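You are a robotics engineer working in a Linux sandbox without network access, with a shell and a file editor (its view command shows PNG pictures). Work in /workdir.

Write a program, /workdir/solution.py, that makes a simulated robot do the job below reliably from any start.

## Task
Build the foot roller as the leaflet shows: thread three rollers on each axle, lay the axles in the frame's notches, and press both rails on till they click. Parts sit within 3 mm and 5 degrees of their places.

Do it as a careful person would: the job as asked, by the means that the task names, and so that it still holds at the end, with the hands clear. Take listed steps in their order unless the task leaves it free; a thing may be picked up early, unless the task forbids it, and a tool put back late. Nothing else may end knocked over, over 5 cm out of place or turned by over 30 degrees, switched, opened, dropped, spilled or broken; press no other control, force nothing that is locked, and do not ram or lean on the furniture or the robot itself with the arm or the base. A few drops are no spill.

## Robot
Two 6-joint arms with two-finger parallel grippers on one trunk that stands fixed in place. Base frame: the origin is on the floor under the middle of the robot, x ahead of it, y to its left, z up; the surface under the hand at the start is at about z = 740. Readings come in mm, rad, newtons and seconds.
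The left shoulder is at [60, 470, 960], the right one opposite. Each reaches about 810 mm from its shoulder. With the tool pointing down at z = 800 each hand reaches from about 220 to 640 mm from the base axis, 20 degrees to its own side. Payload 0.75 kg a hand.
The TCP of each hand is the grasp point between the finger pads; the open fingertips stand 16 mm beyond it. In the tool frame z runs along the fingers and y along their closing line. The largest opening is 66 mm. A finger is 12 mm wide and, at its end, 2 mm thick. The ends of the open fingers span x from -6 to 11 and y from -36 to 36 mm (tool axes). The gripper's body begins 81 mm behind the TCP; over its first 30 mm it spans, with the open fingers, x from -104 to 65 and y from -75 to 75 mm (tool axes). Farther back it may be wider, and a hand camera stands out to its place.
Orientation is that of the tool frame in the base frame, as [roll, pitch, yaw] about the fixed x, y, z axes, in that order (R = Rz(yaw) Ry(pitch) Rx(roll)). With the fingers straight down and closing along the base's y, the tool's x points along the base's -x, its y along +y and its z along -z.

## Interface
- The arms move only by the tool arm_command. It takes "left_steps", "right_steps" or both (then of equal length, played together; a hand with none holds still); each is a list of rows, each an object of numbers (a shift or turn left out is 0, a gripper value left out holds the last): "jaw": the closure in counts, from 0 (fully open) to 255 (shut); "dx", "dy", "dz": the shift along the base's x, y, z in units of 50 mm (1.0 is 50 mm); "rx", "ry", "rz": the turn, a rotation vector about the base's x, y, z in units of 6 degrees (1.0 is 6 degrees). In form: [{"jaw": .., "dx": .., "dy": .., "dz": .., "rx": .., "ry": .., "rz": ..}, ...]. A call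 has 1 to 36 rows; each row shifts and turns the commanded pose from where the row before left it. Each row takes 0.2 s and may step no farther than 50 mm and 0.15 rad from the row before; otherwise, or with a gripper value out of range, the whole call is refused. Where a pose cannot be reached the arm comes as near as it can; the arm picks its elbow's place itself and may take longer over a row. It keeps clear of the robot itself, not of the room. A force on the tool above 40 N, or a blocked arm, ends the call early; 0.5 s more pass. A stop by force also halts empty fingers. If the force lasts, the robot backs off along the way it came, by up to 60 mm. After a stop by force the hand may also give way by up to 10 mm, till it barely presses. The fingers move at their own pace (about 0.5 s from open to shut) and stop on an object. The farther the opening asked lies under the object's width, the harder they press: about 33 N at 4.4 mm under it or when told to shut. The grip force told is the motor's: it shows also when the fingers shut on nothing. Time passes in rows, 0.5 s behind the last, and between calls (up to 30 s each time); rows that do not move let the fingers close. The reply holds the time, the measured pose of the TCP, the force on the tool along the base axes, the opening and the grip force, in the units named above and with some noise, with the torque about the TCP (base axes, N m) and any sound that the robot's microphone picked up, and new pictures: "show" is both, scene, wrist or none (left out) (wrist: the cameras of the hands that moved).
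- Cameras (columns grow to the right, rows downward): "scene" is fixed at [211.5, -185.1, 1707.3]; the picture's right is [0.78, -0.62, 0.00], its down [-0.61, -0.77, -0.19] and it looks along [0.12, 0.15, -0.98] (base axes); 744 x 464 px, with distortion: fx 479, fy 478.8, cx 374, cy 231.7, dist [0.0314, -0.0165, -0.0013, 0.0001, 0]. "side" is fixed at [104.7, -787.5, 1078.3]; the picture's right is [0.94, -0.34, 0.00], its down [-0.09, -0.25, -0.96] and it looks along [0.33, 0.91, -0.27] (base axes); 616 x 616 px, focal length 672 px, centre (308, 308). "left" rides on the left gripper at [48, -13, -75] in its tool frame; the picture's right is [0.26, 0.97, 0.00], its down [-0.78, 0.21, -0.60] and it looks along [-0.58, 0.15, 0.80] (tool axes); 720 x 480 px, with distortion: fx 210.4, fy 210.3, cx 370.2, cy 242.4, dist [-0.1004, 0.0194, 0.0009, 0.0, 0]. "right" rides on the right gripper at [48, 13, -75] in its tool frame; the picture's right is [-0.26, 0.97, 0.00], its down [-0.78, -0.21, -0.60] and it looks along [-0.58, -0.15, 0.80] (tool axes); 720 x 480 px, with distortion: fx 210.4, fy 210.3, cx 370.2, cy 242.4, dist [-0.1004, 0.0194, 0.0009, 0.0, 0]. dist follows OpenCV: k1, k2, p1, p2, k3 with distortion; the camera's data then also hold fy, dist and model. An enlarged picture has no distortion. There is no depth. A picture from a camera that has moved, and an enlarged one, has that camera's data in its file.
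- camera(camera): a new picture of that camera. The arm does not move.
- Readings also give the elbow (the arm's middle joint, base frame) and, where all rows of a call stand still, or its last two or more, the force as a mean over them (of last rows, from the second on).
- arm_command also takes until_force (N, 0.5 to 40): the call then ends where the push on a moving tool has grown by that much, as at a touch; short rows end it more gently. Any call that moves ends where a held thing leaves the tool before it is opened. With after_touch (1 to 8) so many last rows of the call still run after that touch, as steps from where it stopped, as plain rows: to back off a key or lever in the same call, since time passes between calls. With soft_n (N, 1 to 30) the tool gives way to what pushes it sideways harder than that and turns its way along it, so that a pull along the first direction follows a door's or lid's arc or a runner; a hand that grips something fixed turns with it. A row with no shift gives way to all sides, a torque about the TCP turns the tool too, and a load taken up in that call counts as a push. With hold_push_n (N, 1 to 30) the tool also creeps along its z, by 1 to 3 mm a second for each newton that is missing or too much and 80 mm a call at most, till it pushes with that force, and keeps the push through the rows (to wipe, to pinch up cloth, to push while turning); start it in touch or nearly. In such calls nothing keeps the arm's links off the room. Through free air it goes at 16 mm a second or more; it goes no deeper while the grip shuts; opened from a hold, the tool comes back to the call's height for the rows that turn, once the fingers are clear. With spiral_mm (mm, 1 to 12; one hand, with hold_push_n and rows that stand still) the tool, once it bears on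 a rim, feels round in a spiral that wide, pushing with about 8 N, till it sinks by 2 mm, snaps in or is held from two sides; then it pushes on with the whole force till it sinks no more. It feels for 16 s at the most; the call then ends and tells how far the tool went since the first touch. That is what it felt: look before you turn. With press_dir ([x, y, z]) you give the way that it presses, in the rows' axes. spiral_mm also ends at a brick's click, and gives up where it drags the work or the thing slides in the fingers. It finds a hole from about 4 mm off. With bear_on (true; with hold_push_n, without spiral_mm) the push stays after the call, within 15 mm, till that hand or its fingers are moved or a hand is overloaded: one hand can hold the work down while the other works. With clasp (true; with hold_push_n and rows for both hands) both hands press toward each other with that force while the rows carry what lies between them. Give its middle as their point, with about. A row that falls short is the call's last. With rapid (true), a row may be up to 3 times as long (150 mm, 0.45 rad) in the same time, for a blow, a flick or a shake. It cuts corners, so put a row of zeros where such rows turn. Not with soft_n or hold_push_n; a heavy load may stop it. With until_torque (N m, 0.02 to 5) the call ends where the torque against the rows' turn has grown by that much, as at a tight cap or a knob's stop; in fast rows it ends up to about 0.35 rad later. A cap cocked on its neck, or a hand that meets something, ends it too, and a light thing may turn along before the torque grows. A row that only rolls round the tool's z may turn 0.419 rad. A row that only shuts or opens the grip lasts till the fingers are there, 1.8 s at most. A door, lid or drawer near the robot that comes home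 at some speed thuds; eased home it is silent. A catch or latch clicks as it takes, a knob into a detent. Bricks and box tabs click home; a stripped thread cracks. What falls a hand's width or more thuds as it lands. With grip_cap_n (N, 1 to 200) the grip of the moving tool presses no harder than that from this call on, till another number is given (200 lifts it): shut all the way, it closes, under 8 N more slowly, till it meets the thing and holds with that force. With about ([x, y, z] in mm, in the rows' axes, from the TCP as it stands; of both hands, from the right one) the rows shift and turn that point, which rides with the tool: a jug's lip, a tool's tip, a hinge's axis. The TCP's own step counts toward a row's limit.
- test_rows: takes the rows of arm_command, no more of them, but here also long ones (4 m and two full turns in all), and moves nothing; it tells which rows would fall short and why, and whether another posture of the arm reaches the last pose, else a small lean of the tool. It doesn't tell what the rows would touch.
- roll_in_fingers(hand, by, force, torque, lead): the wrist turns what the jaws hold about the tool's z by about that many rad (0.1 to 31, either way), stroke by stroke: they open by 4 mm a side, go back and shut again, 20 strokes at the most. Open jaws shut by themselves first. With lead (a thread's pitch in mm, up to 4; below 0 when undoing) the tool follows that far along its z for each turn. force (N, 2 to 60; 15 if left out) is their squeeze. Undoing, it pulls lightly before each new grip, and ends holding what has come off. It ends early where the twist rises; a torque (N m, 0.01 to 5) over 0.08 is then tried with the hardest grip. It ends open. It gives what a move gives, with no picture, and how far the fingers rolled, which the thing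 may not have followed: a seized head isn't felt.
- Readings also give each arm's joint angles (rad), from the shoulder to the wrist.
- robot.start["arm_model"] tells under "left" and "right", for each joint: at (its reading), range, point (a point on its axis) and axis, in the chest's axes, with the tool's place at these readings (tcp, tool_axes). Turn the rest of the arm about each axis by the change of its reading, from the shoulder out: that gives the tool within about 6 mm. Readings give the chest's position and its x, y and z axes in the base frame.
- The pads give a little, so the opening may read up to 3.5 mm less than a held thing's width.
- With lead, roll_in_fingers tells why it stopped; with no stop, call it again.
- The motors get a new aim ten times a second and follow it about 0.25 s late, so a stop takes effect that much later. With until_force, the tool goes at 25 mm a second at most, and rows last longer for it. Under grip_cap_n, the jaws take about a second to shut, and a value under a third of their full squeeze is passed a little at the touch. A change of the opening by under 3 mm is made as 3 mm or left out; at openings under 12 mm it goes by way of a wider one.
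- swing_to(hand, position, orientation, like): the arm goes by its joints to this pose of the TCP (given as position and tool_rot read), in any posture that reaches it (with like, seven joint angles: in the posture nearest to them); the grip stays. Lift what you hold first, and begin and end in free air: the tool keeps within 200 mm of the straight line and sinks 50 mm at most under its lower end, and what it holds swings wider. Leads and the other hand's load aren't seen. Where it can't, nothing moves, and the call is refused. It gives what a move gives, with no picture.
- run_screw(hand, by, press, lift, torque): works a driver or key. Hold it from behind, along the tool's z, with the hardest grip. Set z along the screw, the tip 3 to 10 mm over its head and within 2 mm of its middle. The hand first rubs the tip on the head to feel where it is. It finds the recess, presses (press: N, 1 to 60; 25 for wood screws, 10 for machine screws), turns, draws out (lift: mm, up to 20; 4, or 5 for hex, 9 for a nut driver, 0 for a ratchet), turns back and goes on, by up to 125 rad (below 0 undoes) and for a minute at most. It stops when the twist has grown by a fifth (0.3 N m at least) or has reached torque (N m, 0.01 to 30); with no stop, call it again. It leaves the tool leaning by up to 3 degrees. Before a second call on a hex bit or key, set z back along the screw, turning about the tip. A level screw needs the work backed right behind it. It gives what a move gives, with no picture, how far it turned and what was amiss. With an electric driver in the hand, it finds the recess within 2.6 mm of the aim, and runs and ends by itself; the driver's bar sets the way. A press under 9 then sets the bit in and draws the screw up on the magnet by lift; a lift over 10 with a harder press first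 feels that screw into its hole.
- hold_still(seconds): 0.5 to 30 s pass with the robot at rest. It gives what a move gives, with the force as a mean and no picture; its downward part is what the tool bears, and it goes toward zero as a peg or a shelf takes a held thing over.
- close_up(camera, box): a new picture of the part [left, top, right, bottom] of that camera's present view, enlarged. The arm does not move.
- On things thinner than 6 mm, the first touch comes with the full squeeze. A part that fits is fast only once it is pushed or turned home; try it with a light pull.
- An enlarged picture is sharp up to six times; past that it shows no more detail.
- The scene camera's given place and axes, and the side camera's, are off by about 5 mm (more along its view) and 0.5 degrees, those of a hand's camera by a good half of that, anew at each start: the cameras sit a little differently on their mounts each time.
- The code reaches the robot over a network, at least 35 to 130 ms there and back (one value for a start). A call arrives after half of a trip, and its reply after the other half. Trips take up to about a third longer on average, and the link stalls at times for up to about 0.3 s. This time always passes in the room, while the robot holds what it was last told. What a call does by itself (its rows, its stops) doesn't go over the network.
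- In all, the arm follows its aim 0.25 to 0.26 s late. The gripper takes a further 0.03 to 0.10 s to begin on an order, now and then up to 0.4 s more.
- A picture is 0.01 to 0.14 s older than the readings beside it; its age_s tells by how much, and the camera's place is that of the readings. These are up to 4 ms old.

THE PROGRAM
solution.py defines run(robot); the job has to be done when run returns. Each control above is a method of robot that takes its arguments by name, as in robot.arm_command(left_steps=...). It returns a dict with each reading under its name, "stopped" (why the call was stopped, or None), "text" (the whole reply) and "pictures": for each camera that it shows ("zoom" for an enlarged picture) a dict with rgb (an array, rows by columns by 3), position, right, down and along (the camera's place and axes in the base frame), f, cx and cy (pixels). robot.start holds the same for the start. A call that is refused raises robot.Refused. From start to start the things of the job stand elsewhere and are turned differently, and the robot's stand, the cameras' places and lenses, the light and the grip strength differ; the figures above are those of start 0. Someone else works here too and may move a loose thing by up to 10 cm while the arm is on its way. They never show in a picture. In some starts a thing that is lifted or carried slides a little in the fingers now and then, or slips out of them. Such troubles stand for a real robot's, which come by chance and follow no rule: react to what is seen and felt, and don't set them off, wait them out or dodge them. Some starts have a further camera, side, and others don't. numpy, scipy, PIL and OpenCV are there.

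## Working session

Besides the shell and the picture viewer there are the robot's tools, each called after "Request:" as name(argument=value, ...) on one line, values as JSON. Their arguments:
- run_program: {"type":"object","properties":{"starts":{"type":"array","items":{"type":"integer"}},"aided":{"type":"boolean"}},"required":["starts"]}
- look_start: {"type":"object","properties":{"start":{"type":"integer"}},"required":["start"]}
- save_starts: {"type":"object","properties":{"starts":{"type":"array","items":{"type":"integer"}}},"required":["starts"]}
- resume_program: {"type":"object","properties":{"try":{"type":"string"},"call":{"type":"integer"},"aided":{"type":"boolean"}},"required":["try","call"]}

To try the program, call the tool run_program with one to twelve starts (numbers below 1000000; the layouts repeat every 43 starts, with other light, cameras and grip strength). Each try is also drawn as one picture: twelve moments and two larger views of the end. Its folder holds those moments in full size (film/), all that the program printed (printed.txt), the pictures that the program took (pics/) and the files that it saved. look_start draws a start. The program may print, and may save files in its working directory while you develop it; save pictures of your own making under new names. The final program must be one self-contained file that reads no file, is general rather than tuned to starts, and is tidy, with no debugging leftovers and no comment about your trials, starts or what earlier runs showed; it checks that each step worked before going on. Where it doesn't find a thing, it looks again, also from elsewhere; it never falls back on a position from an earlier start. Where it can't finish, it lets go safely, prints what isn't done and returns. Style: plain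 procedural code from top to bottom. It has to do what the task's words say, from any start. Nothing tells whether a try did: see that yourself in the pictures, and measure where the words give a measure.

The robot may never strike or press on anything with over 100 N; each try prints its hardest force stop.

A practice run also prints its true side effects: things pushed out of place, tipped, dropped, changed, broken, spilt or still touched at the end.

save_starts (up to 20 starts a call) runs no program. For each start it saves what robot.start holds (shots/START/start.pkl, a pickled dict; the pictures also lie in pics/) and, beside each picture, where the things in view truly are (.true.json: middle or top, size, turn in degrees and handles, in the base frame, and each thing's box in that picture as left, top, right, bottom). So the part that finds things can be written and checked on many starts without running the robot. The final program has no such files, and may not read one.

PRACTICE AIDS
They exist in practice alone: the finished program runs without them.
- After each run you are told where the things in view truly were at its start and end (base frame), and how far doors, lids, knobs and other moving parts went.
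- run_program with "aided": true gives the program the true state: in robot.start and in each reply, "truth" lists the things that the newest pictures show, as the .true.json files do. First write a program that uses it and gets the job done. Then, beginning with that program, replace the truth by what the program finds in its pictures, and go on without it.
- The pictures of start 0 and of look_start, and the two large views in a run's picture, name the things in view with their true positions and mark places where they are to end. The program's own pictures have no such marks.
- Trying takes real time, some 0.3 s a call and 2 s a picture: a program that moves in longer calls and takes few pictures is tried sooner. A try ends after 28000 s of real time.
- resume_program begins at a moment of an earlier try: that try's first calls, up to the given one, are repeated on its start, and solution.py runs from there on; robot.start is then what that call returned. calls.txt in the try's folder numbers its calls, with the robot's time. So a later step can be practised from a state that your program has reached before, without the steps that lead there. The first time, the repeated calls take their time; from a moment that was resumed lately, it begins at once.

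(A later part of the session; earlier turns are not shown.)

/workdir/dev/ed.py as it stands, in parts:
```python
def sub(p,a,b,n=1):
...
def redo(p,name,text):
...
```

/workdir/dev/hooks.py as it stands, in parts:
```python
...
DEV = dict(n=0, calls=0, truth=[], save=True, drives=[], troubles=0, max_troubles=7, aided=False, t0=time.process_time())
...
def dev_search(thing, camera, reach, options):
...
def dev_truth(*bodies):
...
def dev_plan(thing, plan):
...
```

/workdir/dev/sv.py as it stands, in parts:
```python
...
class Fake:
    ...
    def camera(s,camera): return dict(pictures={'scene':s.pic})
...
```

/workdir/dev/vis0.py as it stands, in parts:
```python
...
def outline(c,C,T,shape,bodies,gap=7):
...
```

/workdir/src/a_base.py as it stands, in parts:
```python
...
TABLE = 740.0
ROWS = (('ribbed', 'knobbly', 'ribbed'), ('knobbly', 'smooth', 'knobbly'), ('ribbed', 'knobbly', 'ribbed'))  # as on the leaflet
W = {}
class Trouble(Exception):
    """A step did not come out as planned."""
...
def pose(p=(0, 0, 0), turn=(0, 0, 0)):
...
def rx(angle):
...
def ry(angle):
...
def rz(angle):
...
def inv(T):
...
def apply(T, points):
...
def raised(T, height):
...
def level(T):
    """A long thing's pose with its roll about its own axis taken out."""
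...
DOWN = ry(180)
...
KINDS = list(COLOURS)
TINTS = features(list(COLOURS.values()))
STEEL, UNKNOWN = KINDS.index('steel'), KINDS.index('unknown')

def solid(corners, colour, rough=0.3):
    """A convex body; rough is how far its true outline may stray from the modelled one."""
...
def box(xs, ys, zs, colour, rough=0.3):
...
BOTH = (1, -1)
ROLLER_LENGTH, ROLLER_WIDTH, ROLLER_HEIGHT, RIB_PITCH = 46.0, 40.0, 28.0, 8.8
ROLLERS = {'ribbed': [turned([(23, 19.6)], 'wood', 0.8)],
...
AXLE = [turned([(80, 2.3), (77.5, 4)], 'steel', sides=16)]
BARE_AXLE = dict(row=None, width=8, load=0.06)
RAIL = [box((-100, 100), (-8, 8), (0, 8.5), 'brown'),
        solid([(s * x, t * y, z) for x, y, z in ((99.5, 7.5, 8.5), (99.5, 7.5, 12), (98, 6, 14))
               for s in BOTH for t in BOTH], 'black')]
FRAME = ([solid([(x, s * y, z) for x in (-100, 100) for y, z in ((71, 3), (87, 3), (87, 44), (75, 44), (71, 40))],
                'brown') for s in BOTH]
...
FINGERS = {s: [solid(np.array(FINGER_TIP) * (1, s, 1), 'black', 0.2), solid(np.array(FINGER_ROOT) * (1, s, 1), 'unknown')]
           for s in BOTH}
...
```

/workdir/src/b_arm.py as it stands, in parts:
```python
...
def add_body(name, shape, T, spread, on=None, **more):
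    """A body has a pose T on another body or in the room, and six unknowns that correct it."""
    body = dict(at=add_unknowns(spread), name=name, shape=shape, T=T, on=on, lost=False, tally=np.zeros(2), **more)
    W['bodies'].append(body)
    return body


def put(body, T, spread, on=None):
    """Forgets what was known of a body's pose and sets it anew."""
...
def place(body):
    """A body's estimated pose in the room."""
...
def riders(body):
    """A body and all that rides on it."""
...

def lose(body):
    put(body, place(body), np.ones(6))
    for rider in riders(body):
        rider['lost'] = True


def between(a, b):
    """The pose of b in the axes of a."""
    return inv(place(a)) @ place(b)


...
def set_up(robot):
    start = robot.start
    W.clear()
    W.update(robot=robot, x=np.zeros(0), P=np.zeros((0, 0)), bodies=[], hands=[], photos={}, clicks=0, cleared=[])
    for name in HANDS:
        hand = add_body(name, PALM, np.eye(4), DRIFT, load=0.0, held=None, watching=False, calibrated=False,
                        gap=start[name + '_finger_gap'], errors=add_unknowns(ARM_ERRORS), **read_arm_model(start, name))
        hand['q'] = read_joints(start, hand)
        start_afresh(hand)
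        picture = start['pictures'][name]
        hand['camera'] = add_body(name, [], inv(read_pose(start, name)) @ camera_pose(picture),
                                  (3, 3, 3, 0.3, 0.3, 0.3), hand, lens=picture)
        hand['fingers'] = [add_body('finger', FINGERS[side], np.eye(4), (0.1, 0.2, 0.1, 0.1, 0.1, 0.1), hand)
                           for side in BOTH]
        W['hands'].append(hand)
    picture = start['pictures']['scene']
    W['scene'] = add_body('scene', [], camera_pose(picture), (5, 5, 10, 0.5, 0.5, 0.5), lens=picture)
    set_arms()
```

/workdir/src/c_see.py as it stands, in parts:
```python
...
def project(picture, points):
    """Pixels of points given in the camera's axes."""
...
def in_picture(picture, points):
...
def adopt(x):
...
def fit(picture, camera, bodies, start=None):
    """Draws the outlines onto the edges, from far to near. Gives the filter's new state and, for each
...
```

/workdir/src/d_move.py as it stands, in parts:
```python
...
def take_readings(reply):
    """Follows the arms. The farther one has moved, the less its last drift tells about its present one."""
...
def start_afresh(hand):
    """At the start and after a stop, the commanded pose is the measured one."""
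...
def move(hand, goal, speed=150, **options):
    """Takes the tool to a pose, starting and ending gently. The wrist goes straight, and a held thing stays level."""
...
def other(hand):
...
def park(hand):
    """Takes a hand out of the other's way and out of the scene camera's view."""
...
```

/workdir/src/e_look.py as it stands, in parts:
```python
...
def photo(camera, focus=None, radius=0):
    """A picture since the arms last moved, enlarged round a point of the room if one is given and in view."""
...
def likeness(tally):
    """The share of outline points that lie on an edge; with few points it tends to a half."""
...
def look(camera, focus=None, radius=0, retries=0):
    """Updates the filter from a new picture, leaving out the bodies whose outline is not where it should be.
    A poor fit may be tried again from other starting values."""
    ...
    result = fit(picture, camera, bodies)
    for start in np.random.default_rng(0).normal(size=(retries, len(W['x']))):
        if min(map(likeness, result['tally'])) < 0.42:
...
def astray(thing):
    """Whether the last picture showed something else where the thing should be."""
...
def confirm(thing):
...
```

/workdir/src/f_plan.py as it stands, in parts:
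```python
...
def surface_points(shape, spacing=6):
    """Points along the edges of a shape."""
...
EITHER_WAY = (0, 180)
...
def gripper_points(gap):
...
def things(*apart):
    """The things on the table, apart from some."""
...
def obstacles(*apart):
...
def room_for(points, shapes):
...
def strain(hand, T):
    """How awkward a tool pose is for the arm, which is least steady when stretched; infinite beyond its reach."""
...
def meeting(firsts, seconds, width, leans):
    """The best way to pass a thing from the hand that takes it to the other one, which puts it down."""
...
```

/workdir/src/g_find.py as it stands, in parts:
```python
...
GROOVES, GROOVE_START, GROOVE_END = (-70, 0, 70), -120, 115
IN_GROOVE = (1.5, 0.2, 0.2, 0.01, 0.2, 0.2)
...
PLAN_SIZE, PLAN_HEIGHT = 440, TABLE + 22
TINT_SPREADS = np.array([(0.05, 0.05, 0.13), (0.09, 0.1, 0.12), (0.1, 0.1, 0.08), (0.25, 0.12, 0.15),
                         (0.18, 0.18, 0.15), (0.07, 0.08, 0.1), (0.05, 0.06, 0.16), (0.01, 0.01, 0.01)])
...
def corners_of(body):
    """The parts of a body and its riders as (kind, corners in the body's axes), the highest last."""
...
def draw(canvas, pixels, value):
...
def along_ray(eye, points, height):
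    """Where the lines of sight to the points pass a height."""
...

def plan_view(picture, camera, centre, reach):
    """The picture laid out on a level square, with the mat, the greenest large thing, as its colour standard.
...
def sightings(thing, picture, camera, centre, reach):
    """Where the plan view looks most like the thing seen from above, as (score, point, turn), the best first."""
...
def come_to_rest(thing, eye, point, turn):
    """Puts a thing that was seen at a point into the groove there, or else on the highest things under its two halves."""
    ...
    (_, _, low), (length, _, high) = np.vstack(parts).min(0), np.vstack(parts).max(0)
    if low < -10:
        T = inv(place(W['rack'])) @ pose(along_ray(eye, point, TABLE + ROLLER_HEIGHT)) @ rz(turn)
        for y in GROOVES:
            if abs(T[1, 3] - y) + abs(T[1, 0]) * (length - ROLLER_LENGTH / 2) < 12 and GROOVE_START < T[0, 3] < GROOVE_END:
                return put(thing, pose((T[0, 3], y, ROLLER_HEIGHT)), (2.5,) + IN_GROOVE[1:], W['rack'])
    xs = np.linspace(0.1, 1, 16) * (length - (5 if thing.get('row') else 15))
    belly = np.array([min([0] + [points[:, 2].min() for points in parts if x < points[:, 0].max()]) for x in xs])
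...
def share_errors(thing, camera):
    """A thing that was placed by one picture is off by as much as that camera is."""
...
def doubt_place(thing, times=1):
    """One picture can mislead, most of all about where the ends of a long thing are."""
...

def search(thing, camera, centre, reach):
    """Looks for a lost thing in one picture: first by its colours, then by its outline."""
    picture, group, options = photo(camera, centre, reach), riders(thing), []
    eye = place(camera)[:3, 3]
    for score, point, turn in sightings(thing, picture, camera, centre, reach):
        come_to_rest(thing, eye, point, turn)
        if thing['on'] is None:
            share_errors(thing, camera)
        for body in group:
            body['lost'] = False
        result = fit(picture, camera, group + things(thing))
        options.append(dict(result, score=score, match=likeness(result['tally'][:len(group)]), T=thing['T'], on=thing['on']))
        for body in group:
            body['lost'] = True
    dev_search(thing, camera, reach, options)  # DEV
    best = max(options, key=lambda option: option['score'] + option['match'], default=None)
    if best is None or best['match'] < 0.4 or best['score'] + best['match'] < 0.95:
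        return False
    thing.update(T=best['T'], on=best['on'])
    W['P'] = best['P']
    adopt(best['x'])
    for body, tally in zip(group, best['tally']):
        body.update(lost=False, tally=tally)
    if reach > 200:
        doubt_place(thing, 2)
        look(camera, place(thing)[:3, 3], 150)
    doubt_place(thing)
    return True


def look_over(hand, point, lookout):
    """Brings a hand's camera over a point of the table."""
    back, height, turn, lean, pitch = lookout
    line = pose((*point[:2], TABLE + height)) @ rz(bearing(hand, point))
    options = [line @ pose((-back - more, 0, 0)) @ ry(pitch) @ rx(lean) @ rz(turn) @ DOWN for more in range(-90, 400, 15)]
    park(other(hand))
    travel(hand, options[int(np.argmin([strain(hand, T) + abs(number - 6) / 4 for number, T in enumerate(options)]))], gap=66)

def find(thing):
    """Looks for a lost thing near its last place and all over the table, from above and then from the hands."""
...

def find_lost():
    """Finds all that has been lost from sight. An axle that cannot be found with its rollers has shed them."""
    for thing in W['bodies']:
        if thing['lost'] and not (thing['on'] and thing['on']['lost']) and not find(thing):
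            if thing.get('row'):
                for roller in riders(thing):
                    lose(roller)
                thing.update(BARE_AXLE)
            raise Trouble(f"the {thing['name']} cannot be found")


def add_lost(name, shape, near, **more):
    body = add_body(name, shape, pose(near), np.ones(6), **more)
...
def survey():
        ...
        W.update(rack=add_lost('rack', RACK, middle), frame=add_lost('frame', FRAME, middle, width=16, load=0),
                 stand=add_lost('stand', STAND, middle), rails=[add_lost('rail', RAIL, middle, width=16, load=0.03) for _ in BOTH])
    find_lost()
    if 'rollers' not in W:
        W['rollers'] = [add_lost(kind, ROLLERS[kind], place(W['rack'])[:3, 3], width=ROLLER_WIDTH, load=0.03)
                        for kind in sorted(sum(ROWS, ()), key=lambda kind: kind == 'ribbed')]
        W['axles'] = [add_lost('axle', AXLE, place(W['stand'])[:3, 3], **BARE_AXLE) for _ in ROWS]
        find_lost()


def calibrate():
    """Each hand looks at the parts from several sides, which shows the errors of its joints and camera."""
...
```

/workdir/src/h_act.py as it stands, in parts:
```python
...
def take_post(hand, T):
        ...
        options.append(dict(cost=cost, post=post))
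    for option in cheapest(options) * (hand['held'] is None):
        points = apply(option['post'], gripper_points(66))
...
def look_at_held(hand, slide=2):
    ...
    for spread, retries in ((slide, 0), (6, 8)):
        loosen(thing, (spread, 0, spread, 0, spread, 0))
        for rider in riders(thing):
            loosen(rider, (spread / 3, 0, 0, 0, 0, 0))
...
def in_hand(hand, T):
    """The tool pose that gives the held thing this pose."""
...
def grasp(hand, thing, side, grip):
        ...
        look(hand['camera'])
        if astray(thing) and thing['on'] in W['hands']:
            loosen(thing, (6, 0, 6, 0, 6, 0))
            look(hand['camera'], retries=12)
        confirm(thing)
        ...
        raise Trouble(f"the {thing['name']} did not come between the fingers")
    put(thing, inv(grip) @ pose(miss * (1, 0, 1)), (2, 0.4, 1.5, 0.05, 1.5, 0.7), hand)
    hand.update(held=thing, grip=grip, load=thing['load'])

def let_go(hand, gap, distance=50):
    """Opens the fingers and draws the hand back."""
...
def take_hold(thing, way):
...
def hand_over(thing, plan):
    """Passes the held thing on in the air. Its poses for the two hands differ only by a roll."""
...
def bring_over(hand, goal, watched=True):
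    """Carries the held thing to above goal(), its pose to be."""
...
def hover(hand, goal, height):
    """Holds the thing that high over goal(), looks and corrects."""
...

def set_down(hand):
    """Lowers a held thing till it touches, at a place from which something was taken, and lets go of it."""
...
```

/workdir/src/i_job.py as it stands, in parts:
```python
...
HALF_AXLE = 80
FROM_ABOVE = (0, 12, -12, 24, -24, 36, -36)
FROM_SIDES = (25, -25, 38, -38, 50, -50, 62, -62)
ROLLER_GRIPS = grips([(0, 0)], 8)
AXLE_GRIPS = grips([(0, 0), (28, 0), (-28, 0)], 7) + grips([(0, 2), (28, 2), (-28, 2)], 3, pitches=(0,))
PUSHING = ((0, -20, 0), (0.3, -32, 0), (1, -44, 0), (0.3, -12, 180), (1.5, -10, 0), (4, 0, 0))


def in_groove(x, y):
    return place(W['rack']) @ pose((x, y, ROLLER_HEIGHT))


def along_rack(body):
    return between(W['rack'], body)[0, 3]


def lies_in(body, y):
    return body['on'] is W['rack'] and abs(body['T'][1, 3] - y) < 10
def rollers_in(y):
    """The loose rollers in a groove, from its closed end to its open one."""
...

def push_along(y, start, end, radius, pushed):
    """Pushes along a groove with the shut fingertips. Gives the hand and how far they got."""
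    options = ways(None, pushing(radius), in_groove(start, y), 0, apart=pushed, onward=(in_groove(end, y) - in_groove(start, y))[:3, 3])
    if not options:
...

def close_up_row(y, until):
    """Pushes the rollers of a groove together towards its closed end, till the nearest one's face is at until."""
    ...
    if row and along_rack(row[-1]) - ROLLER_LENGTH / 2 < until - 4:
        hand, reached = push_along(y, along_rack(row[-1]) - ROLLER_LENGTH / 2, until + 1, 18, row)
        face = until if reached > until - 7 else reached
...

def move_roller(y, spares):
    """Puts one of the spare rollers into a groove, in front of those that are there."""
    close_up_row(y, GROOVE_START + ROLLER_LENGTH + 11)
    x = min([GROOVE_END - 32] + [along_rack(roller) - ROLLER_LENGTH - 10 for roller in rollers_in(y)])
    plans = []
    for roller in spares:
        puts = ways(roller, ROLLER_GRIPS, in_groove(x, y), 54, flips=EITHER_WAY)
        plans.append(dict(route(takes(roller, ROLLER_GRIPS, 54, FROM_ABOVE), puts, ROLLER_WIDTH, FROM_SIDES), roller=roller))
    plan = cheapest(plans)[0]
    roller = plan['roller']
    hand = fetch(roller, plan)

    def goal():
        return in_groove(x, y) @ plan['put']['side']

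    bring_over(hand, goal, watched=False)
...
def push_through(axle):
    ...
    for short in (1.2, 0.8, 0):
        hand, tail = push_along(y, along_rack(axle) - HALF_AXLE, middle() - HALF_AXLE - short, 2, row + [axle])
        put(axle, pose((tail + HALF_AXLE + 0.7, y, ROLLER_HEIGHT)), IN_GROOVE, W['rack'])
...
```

View /tmp/m.png

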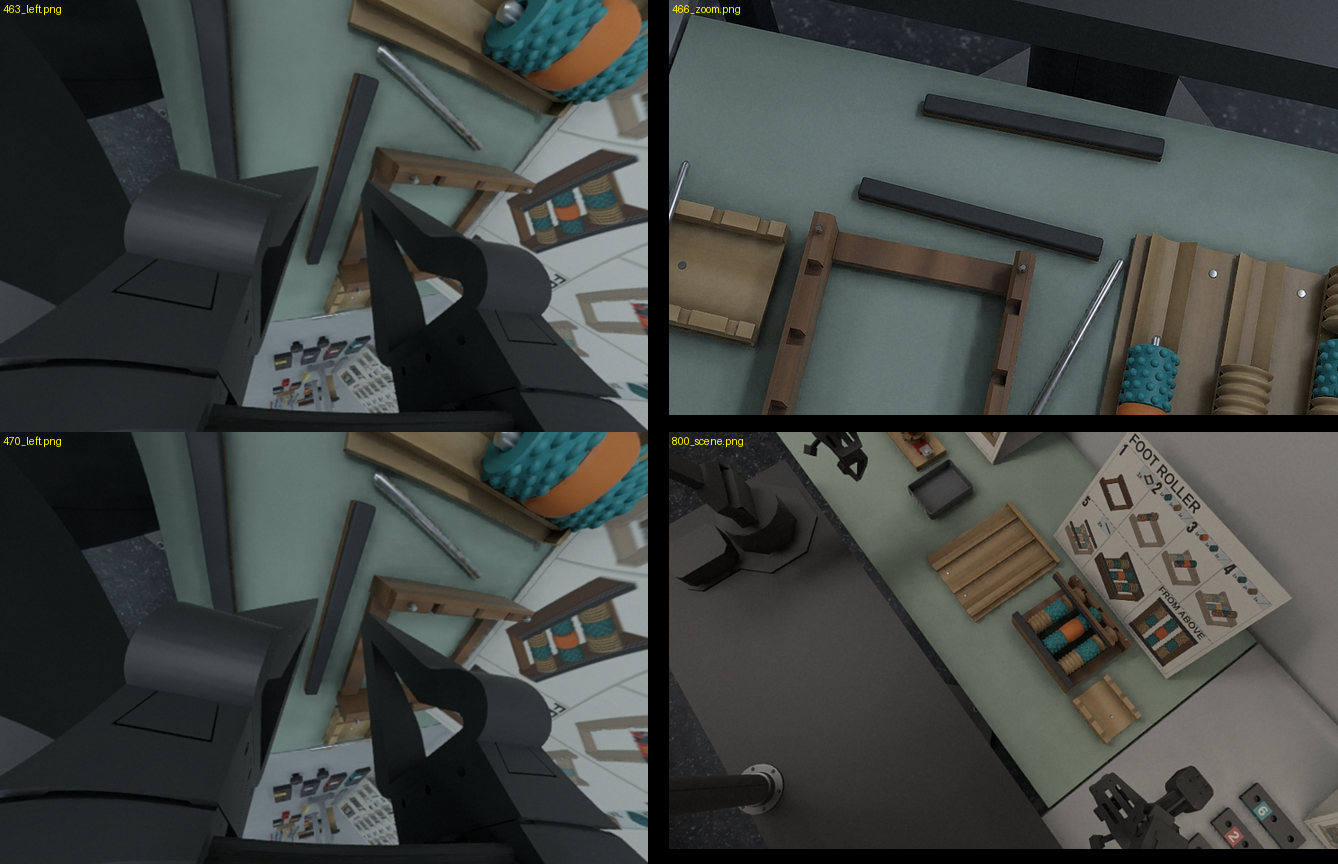

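```bash
cd /workdir && cp -r src src_v2 && cat > /tmp/e.py <<'E'
exec(open('/workdir/dev/ed.py').read())
# ---- shapes
sub('a_base.py','''BARE_AXLE = dict(row=None, width=8, load=0.06)
RAIL = [box((-100, 100), (-8, 8), (0, 8.5), 'brown'),
        solid([(s * x, t * y, z) for x, y, z in ((99.5, 7.5, 8.5), (99.5, 7.5, 12), (98, 6, 14))
               for s in BOTH for t in BOTH], 'black')]
''','''RAILS = {roll: [solid(apply(rx(roll), [(s * x, t * y, z) for x, y, z in corners for s in BOTH for t in BOTH]), colour)
                for colour, corners in (('brown', ((100, 8, -7), (100, 8, 1.5))),
                                        ('black', ((99.5, 7.5, 1.5), (99.5, 7.5, 5), (98, 6, 7))))]
         for roll in (0, 90, -90, -180)}
''')
# ---- filter
sub('b_arm.py',"lost=False, tally=np.zeros(2), **more)","lost=False, strayed=False, misses=[],\n                tally=np.zeros(2), **more)")
redo('b_arm.py','loosen','''
def loosen(body, spread, pivot=(0, 0, 0)):
    """Allows for a body having shifted along its own axes, and turned about a point of it."""
    lever = np.eye(6)
    lever[:3, 3:] = np.radians(np.cross(np.eye(3), pivot))
    W['P'][body['at'], body['at']] += lever * np.square(spread) @ lever.T
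''')
redo('b_arm.py','lose','''
def lose(body):
    """Marks a body as one to be looked for, and notes where it was missed."""
    if body['on'] not in W['hands']:
        body['misses'].append(place(body)[:2, 3])
    put(body, place(body), np.ones(6))
    body['strayed'] = True
    for rider in riders(body):
        rider['lost'] = True
''')
sub('b_arm.py',"photos={}, clicks=0, cleared=[])","photos={}, clicks=0,\n             setbacks=0, dice=np.random.default_rng(0))")
sub('e_look.py',"np.random.default_rng(0).normal","W['dice'].normal")
# ---- planning
redo('f_plan.py','cheapest','''
FROM_ABOVE = (0, 12, -12, 24, -24, 36, -36)
FROM_SIDES = (25, -25, 38, -38, 50, -50, 62, -62)
# How each kind of thing is handled: its width and mass, the opening and the leans to take it, and those to pass it on.
ROLLER = dict(width=40, load=0.03, opening=54, leans=FROM_ABOVE, passing=FROM_SIDES, grips=grips([(0, 0)], 8))
BARE_AXLE = dict(width=8, load=0.06, opening=26, leans=(0, 15, -15), passing=FROM_SIDES, row=None,
                 grips=grips([(0, 0), (28, 0), (-28, 0)], 7))
FULL_AXLE = dict(width=40, load=0.16, opening=52, leans=FROM_ABOVE, passing=FROM_SIDES,
                 grips=grips([(0, 0), (-34, 1.5), (34, 1.5), (-46, 2), (46, 2)], 8))
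RAIL = dict(width=16, load=0.03, opening=34, leans=(0,), passing=(0,), roll=0,
            grips=grips([(0, 0), (27.5, 0), (-27.5, 0), (55, 0.7), (-55, 0.7), (85, 1.5), (-85, 1.5)], 1))


def cheapest(options):
    return sorted(options, key=lambda option: option['cost'])
''')
redo('f_plan.py','grips','''
def grips(offsets, depth):
    """Tool poses on a thing that lies along its x axis, the fingertips going depth past that axis.
    Offsets along the thing come with a cost each."""
    return [(cost, pose((offset, 0, 0)) @ ry(pitch) @ rz(flip) @ DOWN @ pose((-4, 0, depth - 15.8)))
            for offset, cost in offsets for pitch in (0, 12, -12, 24, -24, 36, -36) for flip in EITHER_WAY]
''')
redo('f_plan.py','ways','''
def ways(thing, holds, spot, gap, leans=(0,), flips=(0,), apart=(), onward=(0, 0, 0), squeeze=0):
    """The workable ways for either hand to hold a thing that is at a spot, cheapest first. The thing may be flipped end
    for end, and be held from the side at one of the leans. The hand must be able to go onward by the given shift.
    With squeeze, the fingers go that much less deep and may nudge other things that far.
    After setbacks the costs are shuffled, so that other ways get their turn."""
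    found, points, shapes = [], gripper_points(gap), obstacles(thing, *apart)
    free = [hand for hand in W['hands'] if hand['held'] in (None, thing)]
    for hand, (extra, grip), flip in itertools.product(free, holds, flips):
        options = []
        for lean in leans:
            side = rz(flip) @ rx(lean) @ pose((0, 0, squeeze))
            T = spot @ side @ grip
            cost = strain(hand, T)
            if cost < np.inf:
                cost += extra + abs(lean) / 100 + 0.1 * strain(hand, raised(T, 80)) + 0.2 * strain(hand, pose(onward) @ T)
                room = room_for(apply(T, points), shapes)
                if cost < np.inf and room > 0.5 - 1.5 * squeeze:
                    cost += 3 / max(room, 0.5) + 3 * max(0.5 - room, 0) + W['dice'].random() * max(W['setbacks'] - 1, 0)
                    options.append(dict(cost=cost, hand=hand, grip=grip, side=side, tool=T, gap=gap))
        found += cheapest(options)[:1]
    return cheapest(found)
''')
redo('f_plan.py','takes','''
def takes(thing):
    """The way in which a thing is held already, or else ever tighter ways to take it from where it lies."""
    if thing['on'] in W['hands']:
        yield [dict(cost=0, hand=thing['on'], grip=thing['on']['grip'])]
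        return
    spot, leans = level(place(thing)), thing['leans'] + (12, -12, 24, -24)
    yield ways(thing, thing['grips'], spot, thing['opening'], thing['leans'])
    yield ways(thing, thing['grips'], spot, thing['width'] + 8, leans)
    yield ways(thing, thing['grips'], spot, thing['width'] + 6, leans, squeeze=3)
''')
redo('f_plan.py','route','''
def route(thing, puts, passing=None):
    """The cheapest route for a thing to one of the puts: by one hand, or from hand to hand at one of the passing leans.
    If these are given, it has to be passed on."""
    routes, leans = [dict(cost=np.inf)], passing or thing['passing']
    for firsts in takes(thing):
        routes += [dict(cost=take['cost'] + put['cost'], take=take, put=put) for take in firsts for put in puts
                   if take['hand'] is put['hand'] and np.array_equal(take['grip'], put['grip']) and not passing]
        for giver in W['hands']:
            own = [way for way in firsts if way['hand'] is giver][:180 // len(leans)]
            others = [way for way in puts if way['hand'] is not giver][:180 // len(leans)]
            if own and others and all(known['cost'] > own[0]['cost'] + others[0]['cost'] + 4 for known in routes):
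                passed = meeting(own, others, thing['width'], leans)
                routes.append(dict(passed, cost=passed['cost'] + 1))
        if cheapest(routes)[0]['cost'] < 15:
            break
    return dict(cheapest(routes)[0], thing=thing)


def first_choice(candidates):
    """Of things that would do, one that is in a hand, else those that have strayed and may be in the way, else all."""
    return ([thing for thing in candidates if thing['on'] in W['hands']]
            or [thing for thing in candidates if thing['strayed'] and W['setbacks'] < 4] or candidates)
''')
# ---- finding
redo('g_find.py','plan_view','''
def note_background():
    """Keeps the first picture of the table, and where the parts lay in it."""
    picture = photo(W['scene'])
    used = np.zeros(picture['rgb'].shape[:2], np.uint8)
    for body in things():
        for _, corners in corners_of(body):
            draw(used, project(picture, apply(between(W['scene'], body), corners)), 1)
    W['background'] = picture['features'], cv2.dilate(used, np.ones((9, 9)))


def not_background():
    """The places in the scene picture where a part can be: it has changed there, or parts lay there at first."""
    before, used = W['background']
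    change = photo(W['scene'])['features'] - before
    change = cv2.GaussianBlur(change - np.median(change, (0, 1)), (0, 0), 1)
    return np.clip(np.linalg.norm(change / (0.035, 0.035, 0.015), axis=2) - 1, used, 1).astype(np.float32)


def plan_view(picture, camera, centre, reach):
    """The picture laid out on a level square, with the mat, the greenest large thing, as its colour standard.
    Gives how well each place has each colour, which places known things explain, and the brightness."""
    C, ticks = place(camera), np.linspace(-reach, reach, PLAN_SIZE)
    grid = np.dstack([*np.meshgrid(centre[0] + ticks, centre[1] + ticks), np.full((PLAN_SIZE,) * 2, PLAN_HEIGHT)])
    local = apply(inv(C), grid)
    shown = in_picture(picture, local)

    def laid_out(image, lens):
        return cv2.remap(image, np.where(shown[..., None], project(lens, local), 0).astype(np.float32), None, cv2.INTER_LINEAR)

    plan = laid_out(picture['features'], picture)
    green = cv2.blur(-plan[..., 0] - plan[..., 1], (7, 7))
    low, high = np.percentile(green[shown], (78, 90))
    plan += TINTS[0] - np.median(plan[shown & (green >= low) & (green <= high)], 0)
    odds = np.exp(-0.5 * (((plan[:, :, None] - TINTS) / TINT_SPREADS) ** 2).sum(-1))
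    shares = (odds / (odds.max(-1, keepdims=True) + 0.03) * shown[..., None]).transpose(2, 0, 1).astype(np.float32)
    if camera is W['scene'] and 'background' in W:
        shares *= laid_out(not_background(), camera['lens'])
    explained = np.zeros((len(KINDS), PLAN_SIZE, PLAN_SIZE), np.uint8)
    for body in things():
        for part in body['shape']:
            points = along_ray(C[:3, 3], apply(place(body), part['ends'].reshape(-1, 3)), PLAN_HEIGHT)
            draw(explained[part['kind']], (points[:, :2] - centre[:2] + reach) / (ticks[1] - ticks[0]), 1 + (body is not W['rack']))
    explained[[STEEL, BLACK]] = explained[[STEEL, BLACK]].max(0)
    return shares, explained, plan[..., 2]
''')
sub('a_base.py',"STEEL, UNKNOWN = KINDS.index('steel'), KINDS.index('unknown')","BLACK, STEEL, UNKNOWN = map(KINDS.index, ('black', 'steel', 'unknown'))")
sub('g_find.py','''    if low < -10:
        T = inv(place(W['rack'])) @ pose(along_ray(eye, point, TABLE + ROLLER_HEIGHT)) @ rz(turn)
        for y in GROOVES:
            if abs(T[1, 3] - y) + abs(T[1, 0]) * (length - ROLLER_LENGTH / 2) < 12 and GROOVE_START < T[0, 3] < GROOVE_END:
''','''    if low < -10:
        T = inv(place(W['rack'])) @ pose(along_ray(eye, point, TABLE + ROLLER_HEIGHT)) @ rz(turn)
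        inside = GROOVE_START < T[0, 3] < GROOVE_END - (63 if thing.get('row') else 0)
        for y in GROOVES:
            if inside and abs(T[1, 3] - y) + abs(T[1, 0]) * (length - ROLLER_LENGTH / 2) < 12:
''')
redo('g_find.py','search','''
def search(thing, camera, centre, reach):
    """Looks for a lost thing in one picture: first by its colours, then by its outline. A rail that has strayed may
    lie on any side. Places where the thing has been missed count for less."""
    picture, group, options = photo(camera, centre, reach), riders(thing), []
    sides = [dict(roll=roll, shape=shape) for roll, shape in RAILS.items() if thing['name'] == 'rail' and thing['strayed']]
    for side in sides or [{}]:
        thing.update(side)
        for score, point, turn in sightings(thing, picture, camera, centre, reach):
            come_to_rest(thing, place(camera)[:3, 3], point, turn)
            if thing['on'] is None:
                share_errors(thing, camera)
            for body in group:
                body['lost'] = False
            result = fit(picture, camera, group + things(thing))
            match = likeness(result['tally'][:len(group)])
            score -= 0.1 * sum(np.linalg.norm(miss - place(thing)[:2, 3]) < 20 for miss in thing['misses'])
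            options.append(dict(result, score=score + match, match=match, lie=dict(side, T=thing['T'], on=thing['on'])))
            for body in group:
                body['lost'] = True
    dev_search(thing, camera, reach, options)  # DEV
    best = max((option for option in options if option['match'] >= 0.4), key=lambda option: option['score'], default=None)
    if best is None or best['score'] < 0.95:
        return False
    thing.update(best['lie'])
    W['P'] = best['P']
    adopt(best['x'])
    for body, tally in zip(group, best['tally']):
        body.update(lost=False, tally=tally)
    if thing.get('row'):
        allow_sliding(thing)
    if reach > 200 or thing.get('row'):
        doubt_place(thing, 2)
        look(camera, place(thing)[:3, 3], 150)
    doubt_place(thing)
    return True
''')
sub('g_find.py','''def search(''','''def allow_sliding(axle):
    """In a fall, an axle may have slid through its rollers, and they may have parted."""
    rollers = [roller for roller in riders(axle) if roller is not axle]
    slide = np.zeros(len(W['x']))
    slide[[body['at'].start for body in (axle, *rollers)]] = (5, -5, -5, -5)
    W['P'] += np.outer(slide, slide)
    for roller in rollers:
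        loosen(roller, (3, 0, 0, 0, 0, 0))


def search(''')
redo('g_find.py','find_lost','''
def find_lost():
    """Finds all that has been lost from sight. An axle that cannot be found with its rollers has shed them."""
    for thing in W['bodies']:
        if thing['lost'] and not (thing['on'] and thing['on']['lost']) and not find(thing):
            if thing.get('row') and not thing['misses']:
                for roller in riders(thing):
                    lose(roller)
                thing.update(BARE_AXLE)
            thing['misses'].clear()
            raise Trouble(f"the {thing['name']} cannot be found")
''')
sub('g_find.py',"rails=[add_lost('rail', RAIL, middle, width=16, load=0.03) for _ in BOTH])","rails=[add_lost('rail', RAILS[0], middle, **RAIL) for _ in BOTH])")
sub('g_find.py',"width=ROLLER_WIDTH, load=0.03)","**ROLLER)")
sub('g_find.py','''for _ in ROWS]
        find_lost()
''','''for _ in ROWS]
        find_lost()
    if 'background' not in W:
        note_background()
''')
sub('a_base.py',"ROLLER_LENGTH, ROLLER_WIDTH, ROLLER_HEIGHT, RIB_PITCH = 46.0, 40.0, 28.0, 8.8","ROLLER_LENGTH, ROLLER_HEIGHT, RIB_PITCH = 46.0, 28.0, 8.8")
# ---- handling
sub('h_act.py',"        loosen(thing, (spread, 0, spread, 0, spread, 0))\n","        loosen(thing, (spread, 0, spread, 0, 1.5 * spread, 0), between(thing, hand)[:3, 3])\n")
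sub('h_act.py','''        if astray(thing) and thing['on'] in W['hands']:
            loosen(thing, (6, 0, 6, 0, 6, 0))
''','''        if astray(thing) and (thing['strayed'] or thing['on'] in W['hands']):
            loosen(thing, (6, 2, 6, 0, 6, 2))
''')
sub('h_act.py','''    put(thing, inv(grip) @ pose(miss * (1, 0, 1)), (2, 0.4, 1.5, 0.05, 1.5, 0.7), hand)
''','''    put(thing, inv(grip) @ pose(miss * (1, 0, 1)), (2, 0.4, 1.5, 0.05, 0.5, 0.7), hand)
    loosen(thing, (0, 0, 0, 0, 1.5, 0), grip[:3, 3])
    thing['misses'].clear()
''')
redo('h_act.py','fetch','''
def fetch(plan):
    """Gets a thing into the hand that is to put it down."""
    thing = plan['thing']
    if plan['cost'] == np.inf:
        if thing['on'] not in W['hands']:
            lose(thing)
        raise Trouble(f"the {thing['name']} cannot be brought to its place")
    dev_plan(thing, plan)  # DEV
    hand = plan['take']['hand']
    if hand['held'] is None:
        take_hold(thing, plan['take'])
        if not thing['strayed'] or 'origin' not in thing:
            thing['origin'] = level(place(thing))
        move(hand, raised(place(hand), 55), 80)
    if 'given' in plan:
        hand_over(thing, plan)
    park(other(plan['put']['hand']))
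    return plan['put']['hand']
''')
redo('h_act.py','set_down','''
def lay(plan, spot):
    """Takes a thing by a plan to spot() and lowers it there. Gives the hand that holds it."""
    hand = fetch(plan)

    def goal():
        return spot() @ plan['put']['side']

    bring_over(hand, goal, watched=False)
    hover(hand, goal, 12)
    move(hand, in_hand(hand, raised(goal(), 0.5)), 60)
    return hand


def set_down(thing):
    """Puts a held thing back where it came from, or else lowers it till it touches, and lets go of it."""
    plan = route(thing, ways(thing, thing['grips'], thing['origin'], thing['width'] + 8, thing['leans'], EITHER_WAY))
    hand = thing['on']
    if plan['cost'] < np.inf and W['setbacks'] < 6:
        hand = lay(plan, lambda: thing['origin'])
    else:
        take_readings(W['robot'].arm_command(**{hand['name'] + '_steps': [{'dz': -0.15}] * 36}, until_force=15))
        start_afresh(hand)
    lose(thing)
    let_go(hand, thing['width'] + 8)
''')
# ---- the job
sub('i_job.py','''FROM_ABOVE = (0, 12, -12, 24, -24, 36, -36)
FROM_SIDES = (25, -25, 38, -38, 50, -50, 62, -62)
ROLLER_GRIPS = grips([(0, 0)], 8)
AXLE_GRIPS = grips([(0, 0), (28, 0), (-28, 0)], 7) + grips([(0, 2), (28, 2), (-28, 2)], 3, pitches=(0,))
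''','')
redo('i_job.py','pushing','''
def pushing(radius, height):
    """Tool poses, with a cost each, at which the shut, tapering fingers touch the near end of a round thing,
    their tips at about this height over its axis."""
    holds = []
    for cost, pitch, flip in PUSHING:
        T = pose((0, 0, height + 6)) @ ry(pitch) @ rz(flip) @ DOWN @ pose((0, 0, -9.8))
        points = apply(T, surface_points(FINGERS[1], 1))
        holds.append((cost, pose((-points[points[:, 2] < radius, 0].max(), 0, 0)) @ T))
    return holds
''')
sub('i_job.py',"def push_along(y, start, end, radius, pushed):","def push_along(y, start, end, holds, pushed):")
sub('i_job.py',"ways(None, pushing(radius), in_groove","ways(None, holds, in_groove")
sub('i_job.py',"def close_up_row(y, until):","def close_up_row(y, until, height=-6):")
sub('i_job.py',"until + 1, 18, row)","until + 1, pushing(18, height), row)")
sub('i_job.py',"- short, 2, row + [axle])","- short, pushing(2, -6), row + [axle])")
redo('i_job.py','move_roller','''
def move_roller(y, spares):
    """Puts one of the spare rollers into a groove, in front of those that are there."""
    if all(roller['on'] is not None for roller in spares):
        close_up_row(y, GROOVE_START + ROLLER_LENGTH + 11)
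    x = min([GROOVE_END - 32] + [along_rack(roller) - ROLLER_LENGTH - 10 for roller in rollers_in(y)])
    plan = cheapest(route(roller, ways(roller, roller['grips'], in_groove(x, y), 54, flips=EITHER_WAY))
                    for roller in first_choice(spares))[0]
    roller, hand = plan['thing'], lay(plan, lambda: in_groove(x, y))
    put(roller, pose((along_rack(roller), y, ROLLER_HEIGHT)), IN_GROOVE, W['rack'])
    let_go(hand, 54)
    look(hand['camera'])
    dev_truth(roller)  # DEV
    confirm(roller)
''')
E
python3 /tmp/e.py
```

```text
(no output)
```

```bash
cd /workdir && wc -l src/*.py src_v2/*.py dev/*.py && cat src/a_base.py
```

```text
   148 src/a_base.py
   197 src/b_arm.py
   157 src/c_see.py
   159 src/d_move.py
    55 src/e_look.py
   157 src/f_plan.py
   271 src/g_find.py
   179 src/h_act.py
   413 src/i_job.py
   148 src_v2/a_base.py
   188 src_v2/b_arm.py
   157 src_v2/c_see.py
   159 src_v2/d_move.py
    55 src_v2/e_look.py
   127 src_v2/f_plan.py
   224 src_v2/g_find.py
   161 src_v2/h_act.py
   426 src_v2/i_job.py
    12 dev/an1.py
    21 dev/an2.py
    14 dev/an3.py
    44 dev/an4.py
    33 dev/an5.py
     9 dev/an6.py
    21 dev/an7.py
    13 dev/an8.py
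    48 dev/base0.py
    50 dev/calfinger.py
    72 dev/calshape.py
    25 dev/col.py
    23 dev/drop.py
     6 dev/ed.py
    72 dev/hooks.py
    28 dev/kin.py
    14 dev/leaf.py
    24 dev/lib.py
     1 dev/none.py
    24 dev/ortho.py
    36 dev/pl.py
     7 dev/q1.py
    10 dev/q2.py
    17 dev/q3.py
    15 dev/q4.py
    13 dev/q5.py
     7 dev/q6.py
    18 dev/rb.py
    46 dev/sv.py
    14 dev/t1.py
    16 dev/t2.py
    14 dev/t3.py
     7 dev/t4.py
   132 dev/vis0.py
    14 dev/x1.py
    12 dev/x2.py
    42 dev/x3.py
    62 dev/x4.py
    20 dev/x5.py
    11 dev/x6.py
    14 dev/x7.py
    35 dev/x8.py
    33 dev/x9.py
  4530 total
"""Builds the foot roller with two arms.

Lengths are in mm and turns in degrees, except joint angles (rad). A pose is a 4 x 4 matrix.
One Kalman filter holds the errors of the arms and cameras and the poses of all parts. Each
picture updates it by laying the outlines of the modelled parts on the picture's edges.
"""
import itertools

import cv2
import numpy as np
from scipy.spatial import ConvexHull

HANDS = ('left', 'right')
TABLE = 740.0
ROWS = (('ribbed', 'knobbly', 'ribbed'), ('knobbly', 'smooth', 'knobbly'), ('ribbed', 'knobbly', 'ribbed'))  # as on the leaflet
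W = {}


class Trouble(Exception):
    """A step did not come out as planned."""


# ---------------------------------------------------------------- poses

def pose(p=(0, 0, 0), turn=(0, 0, 0)):
    T = np.eye(4)
    T[:3, :3] = cv2.Rodrigues(np.radians(np.array(turn, float)))[0]
    T[:3, 3] = p
    return T


def rx(angle):
    return pose(turn=(angle, 0, 0))


def ry(angle):
    return pose(turn=(0, angle, 0))


def rz(angle):
    return pose(turn=(0, 0, angle))


def twist(T):
    R = T[:3, :3]
    axis = np.array([R[2, 1] - R[1, 2], R[0, 2] - R[2, 0], R[1, 0] - R[0, 1]]) / 2
    sine = np.linalg.norm(axis) + 1e-12
    return np.r_[T[:3, 3], axis / sine * np.degrees(np.arctan2(sine, (np.trace(R) - 1) / 2))]


def inv(T):
    return np.linalg.inv(T)


def apply(T, points):
    return np.asarray(points) @ T[:3, :3].T + T[:3, 3]


def raised(T, height):
    return pose((0, 0, height)) @ T


def backed(T, distance):
    return T @ pose((0, 0, -distance))


def heading(T):
    return np.degrees(np.arctan2(T[1, 0], T[0, 0]))


def level(T):
    """A long thing's pose with its roll about its own axis taken out."""
    return pose(T[:3, 3]) @ rz(heading(T)) @ ry(-np.degrees(np.arcsin(T[2, 0])))


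def wrapped(angle, period=360):
    return (angle + period / 2) % period - period / 2


DOWN = ry(180)


# ---------------------------------------------------------------- shapes

def features(rgb):
    """Two colour ratios and the brightness, as logarithms: steps in them do not depend on the light."""
    g = np.log(np.asarray(rgb, np.float32) + 12)
    return np.stack([g[..., 0] - g[..., 1], g[..., 2] - g[..., 1], 0.25 * g.mean(-1)], -1)


COLOURS = {'mat': (150, 170, 155), 'wood': (154, 129, 94), 'brown': (108, 81, 59), 'teal': (52, 130, 137),
           'orange': (216, 120, 63), 'black': (56, 57, 58), 'steel': (138, 141, 142), 'unknown': (0, 0, 0)}
KINDS = list(COLOURS)
TINTS = features(list(COLOURS.values()))
BLACK, STEEL, UNKNOWN = map(KINDS.index, ('black', 'steel', 'unknown'))


def solid(corners, colour, rough=0.3):
    """A convex body; rough is how far its true outline may stray from the modelled one."""
    hull = ConvexHull(np.array(corners, float))
    corners, planes = hull.points, hull.equations
    edges = [(np.delete(face, k), i, j) for i, face in enumerate(hull.simplices)
             for k, j in enumerate(hull.neighbors[i]) if j > i and planes[i, :3] @ planes[j, :3] < 0.99999]
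    middle = corners.mean(0)
    return dict(kind=KINDS.index(colour), rough=rough, planes=np.unique(planes.round(6), axis=0),
                ends=np.array([corners[ends] for ends, _, _ in edges]),
                faces=np.array([planes[[i, j]] for _, i, j in edges]),
                middle=middle, radius=np.linalg.norm(corners - middle, axis=1).max())


def box(xs, ys, zs, colour, rough=0.3):
    return solid(list(itertools.product(xs, ys, zs)), colour, rough)


def turned(profile, colour, rough=0.3, sides=24):
    """A body of revolution about x, from the (x, radius) pairs of one half."""
    angles = np.arange(sides) * 2 * np.pi / sides
    return solid([(s * x, r * np.cos(a), r * np.sin(a)) for x, r in profile for s in (1, -1) for a in angles],
                 colour, rough)


BOTH = (1, -1)
ROLLER_LENGTH, ROLLER_HEIGHT, RIB_PITCH = 46.0, 28.0, 8.8
ROLLERS = {'ribbed': [turned([(23, 19.6)], 'wood', 0.8)],
           'knobbly': [turned([(23, 15.1), (20, 19)], 'teal', 0.8)],
           'smooth': [turned([(23, 16.8), (21, 18.7), (11, 19.9), (2, 20.4)], 'orange', 0.4)]}
AXLE = [turned([(80, 2.3), (77.5, 4)], 'steel', sides=16)]
RAILS = {roll: [solid(apply(rx(roll), [(s * x, t * y, z) for x, y, z in corners for s in BOTH for t in BOTH]), colour)
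                for colour, corners in (('brown', ((100, 8, -7), (100, 8, 1.5))),
                                        ('black', ((99.5, 7.5, 1.5), (99.5, 7.5, 5), (98, 6, 7))))]
         for roll in (0, 90, -90, -180)}
FRAME = ([solid([(x, s * y, z) for x in (-100, 100) for y, z in ((71, 3), (87, 3), (87, 44), (75, 44), (71, 40))],
                'brown') for s in BOTH]
         + [box((s * 74, s * 98), (-71, 71), (3, 12), 'brown', 0.6) for s in BOTH])
RACK = ([box((-120, 124), (-100, 100), (0, 8), 'wood', 0.6), box((114, 124), (-100, 100), (8, 21), 'wood', 0.6)]
        + [solid([(x, y + s * a, z) for x in (-120, 114) for a, z in ((6, 8), (18.5, 8), (18.5, 17.5))], 'wood', 0.8)
           for y in (-70, 0, 70) for s in BOTH])
STAND = ([box((-50, 50), (-56, 56), (0, 6), 'wood', 0.8)]
         + [box((s * 36, s * 50), (-56, 56), (6, 20), 'wood', 0.8) for s in BOTH])
TRUNK = [box((-200, 176), (-700, 700), (0, 838), 'unknown')]
FINGER_TIP = [(-0.8, 0, 15.8), (9.1, 0, 15.8), (-0.8, 1.8, 15.8), (9.1, 1.8, 15.8),
              (-18.3, 4.7, -34), (19.4, 4.7, -34), (-18.3, 22.3, -34), (19.4, 22.3, -34)]
FINGER_ROOT = [(x, y, z) for x, z in ((-17, -27), (17, -27), (29, -45), (29, -56), (-31, -52), (-20, -80), (20, -80))
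               for y in (4.5, 28 if z < -30 else 21)]
FINGERS = {s: [solid(np.array(FINGER_TIP) * (1, s, 1), 'black', 0.2), solid(np.array(FINGER_ROOT) * (1, s, 1), 'unknown')]
           for s in BOTH}
PALM = [box((-20, 20), (-76, 76), (-75, -102), 'unknown'), box((-34, 65), (-34, 34), (-81, -112), 'unknown'),
        box((-110, -20), (-35, 35), (-88, -140), 'unknown'), box((-35, 35), (-35, 35), (-102, -230), 'unknown')]
```

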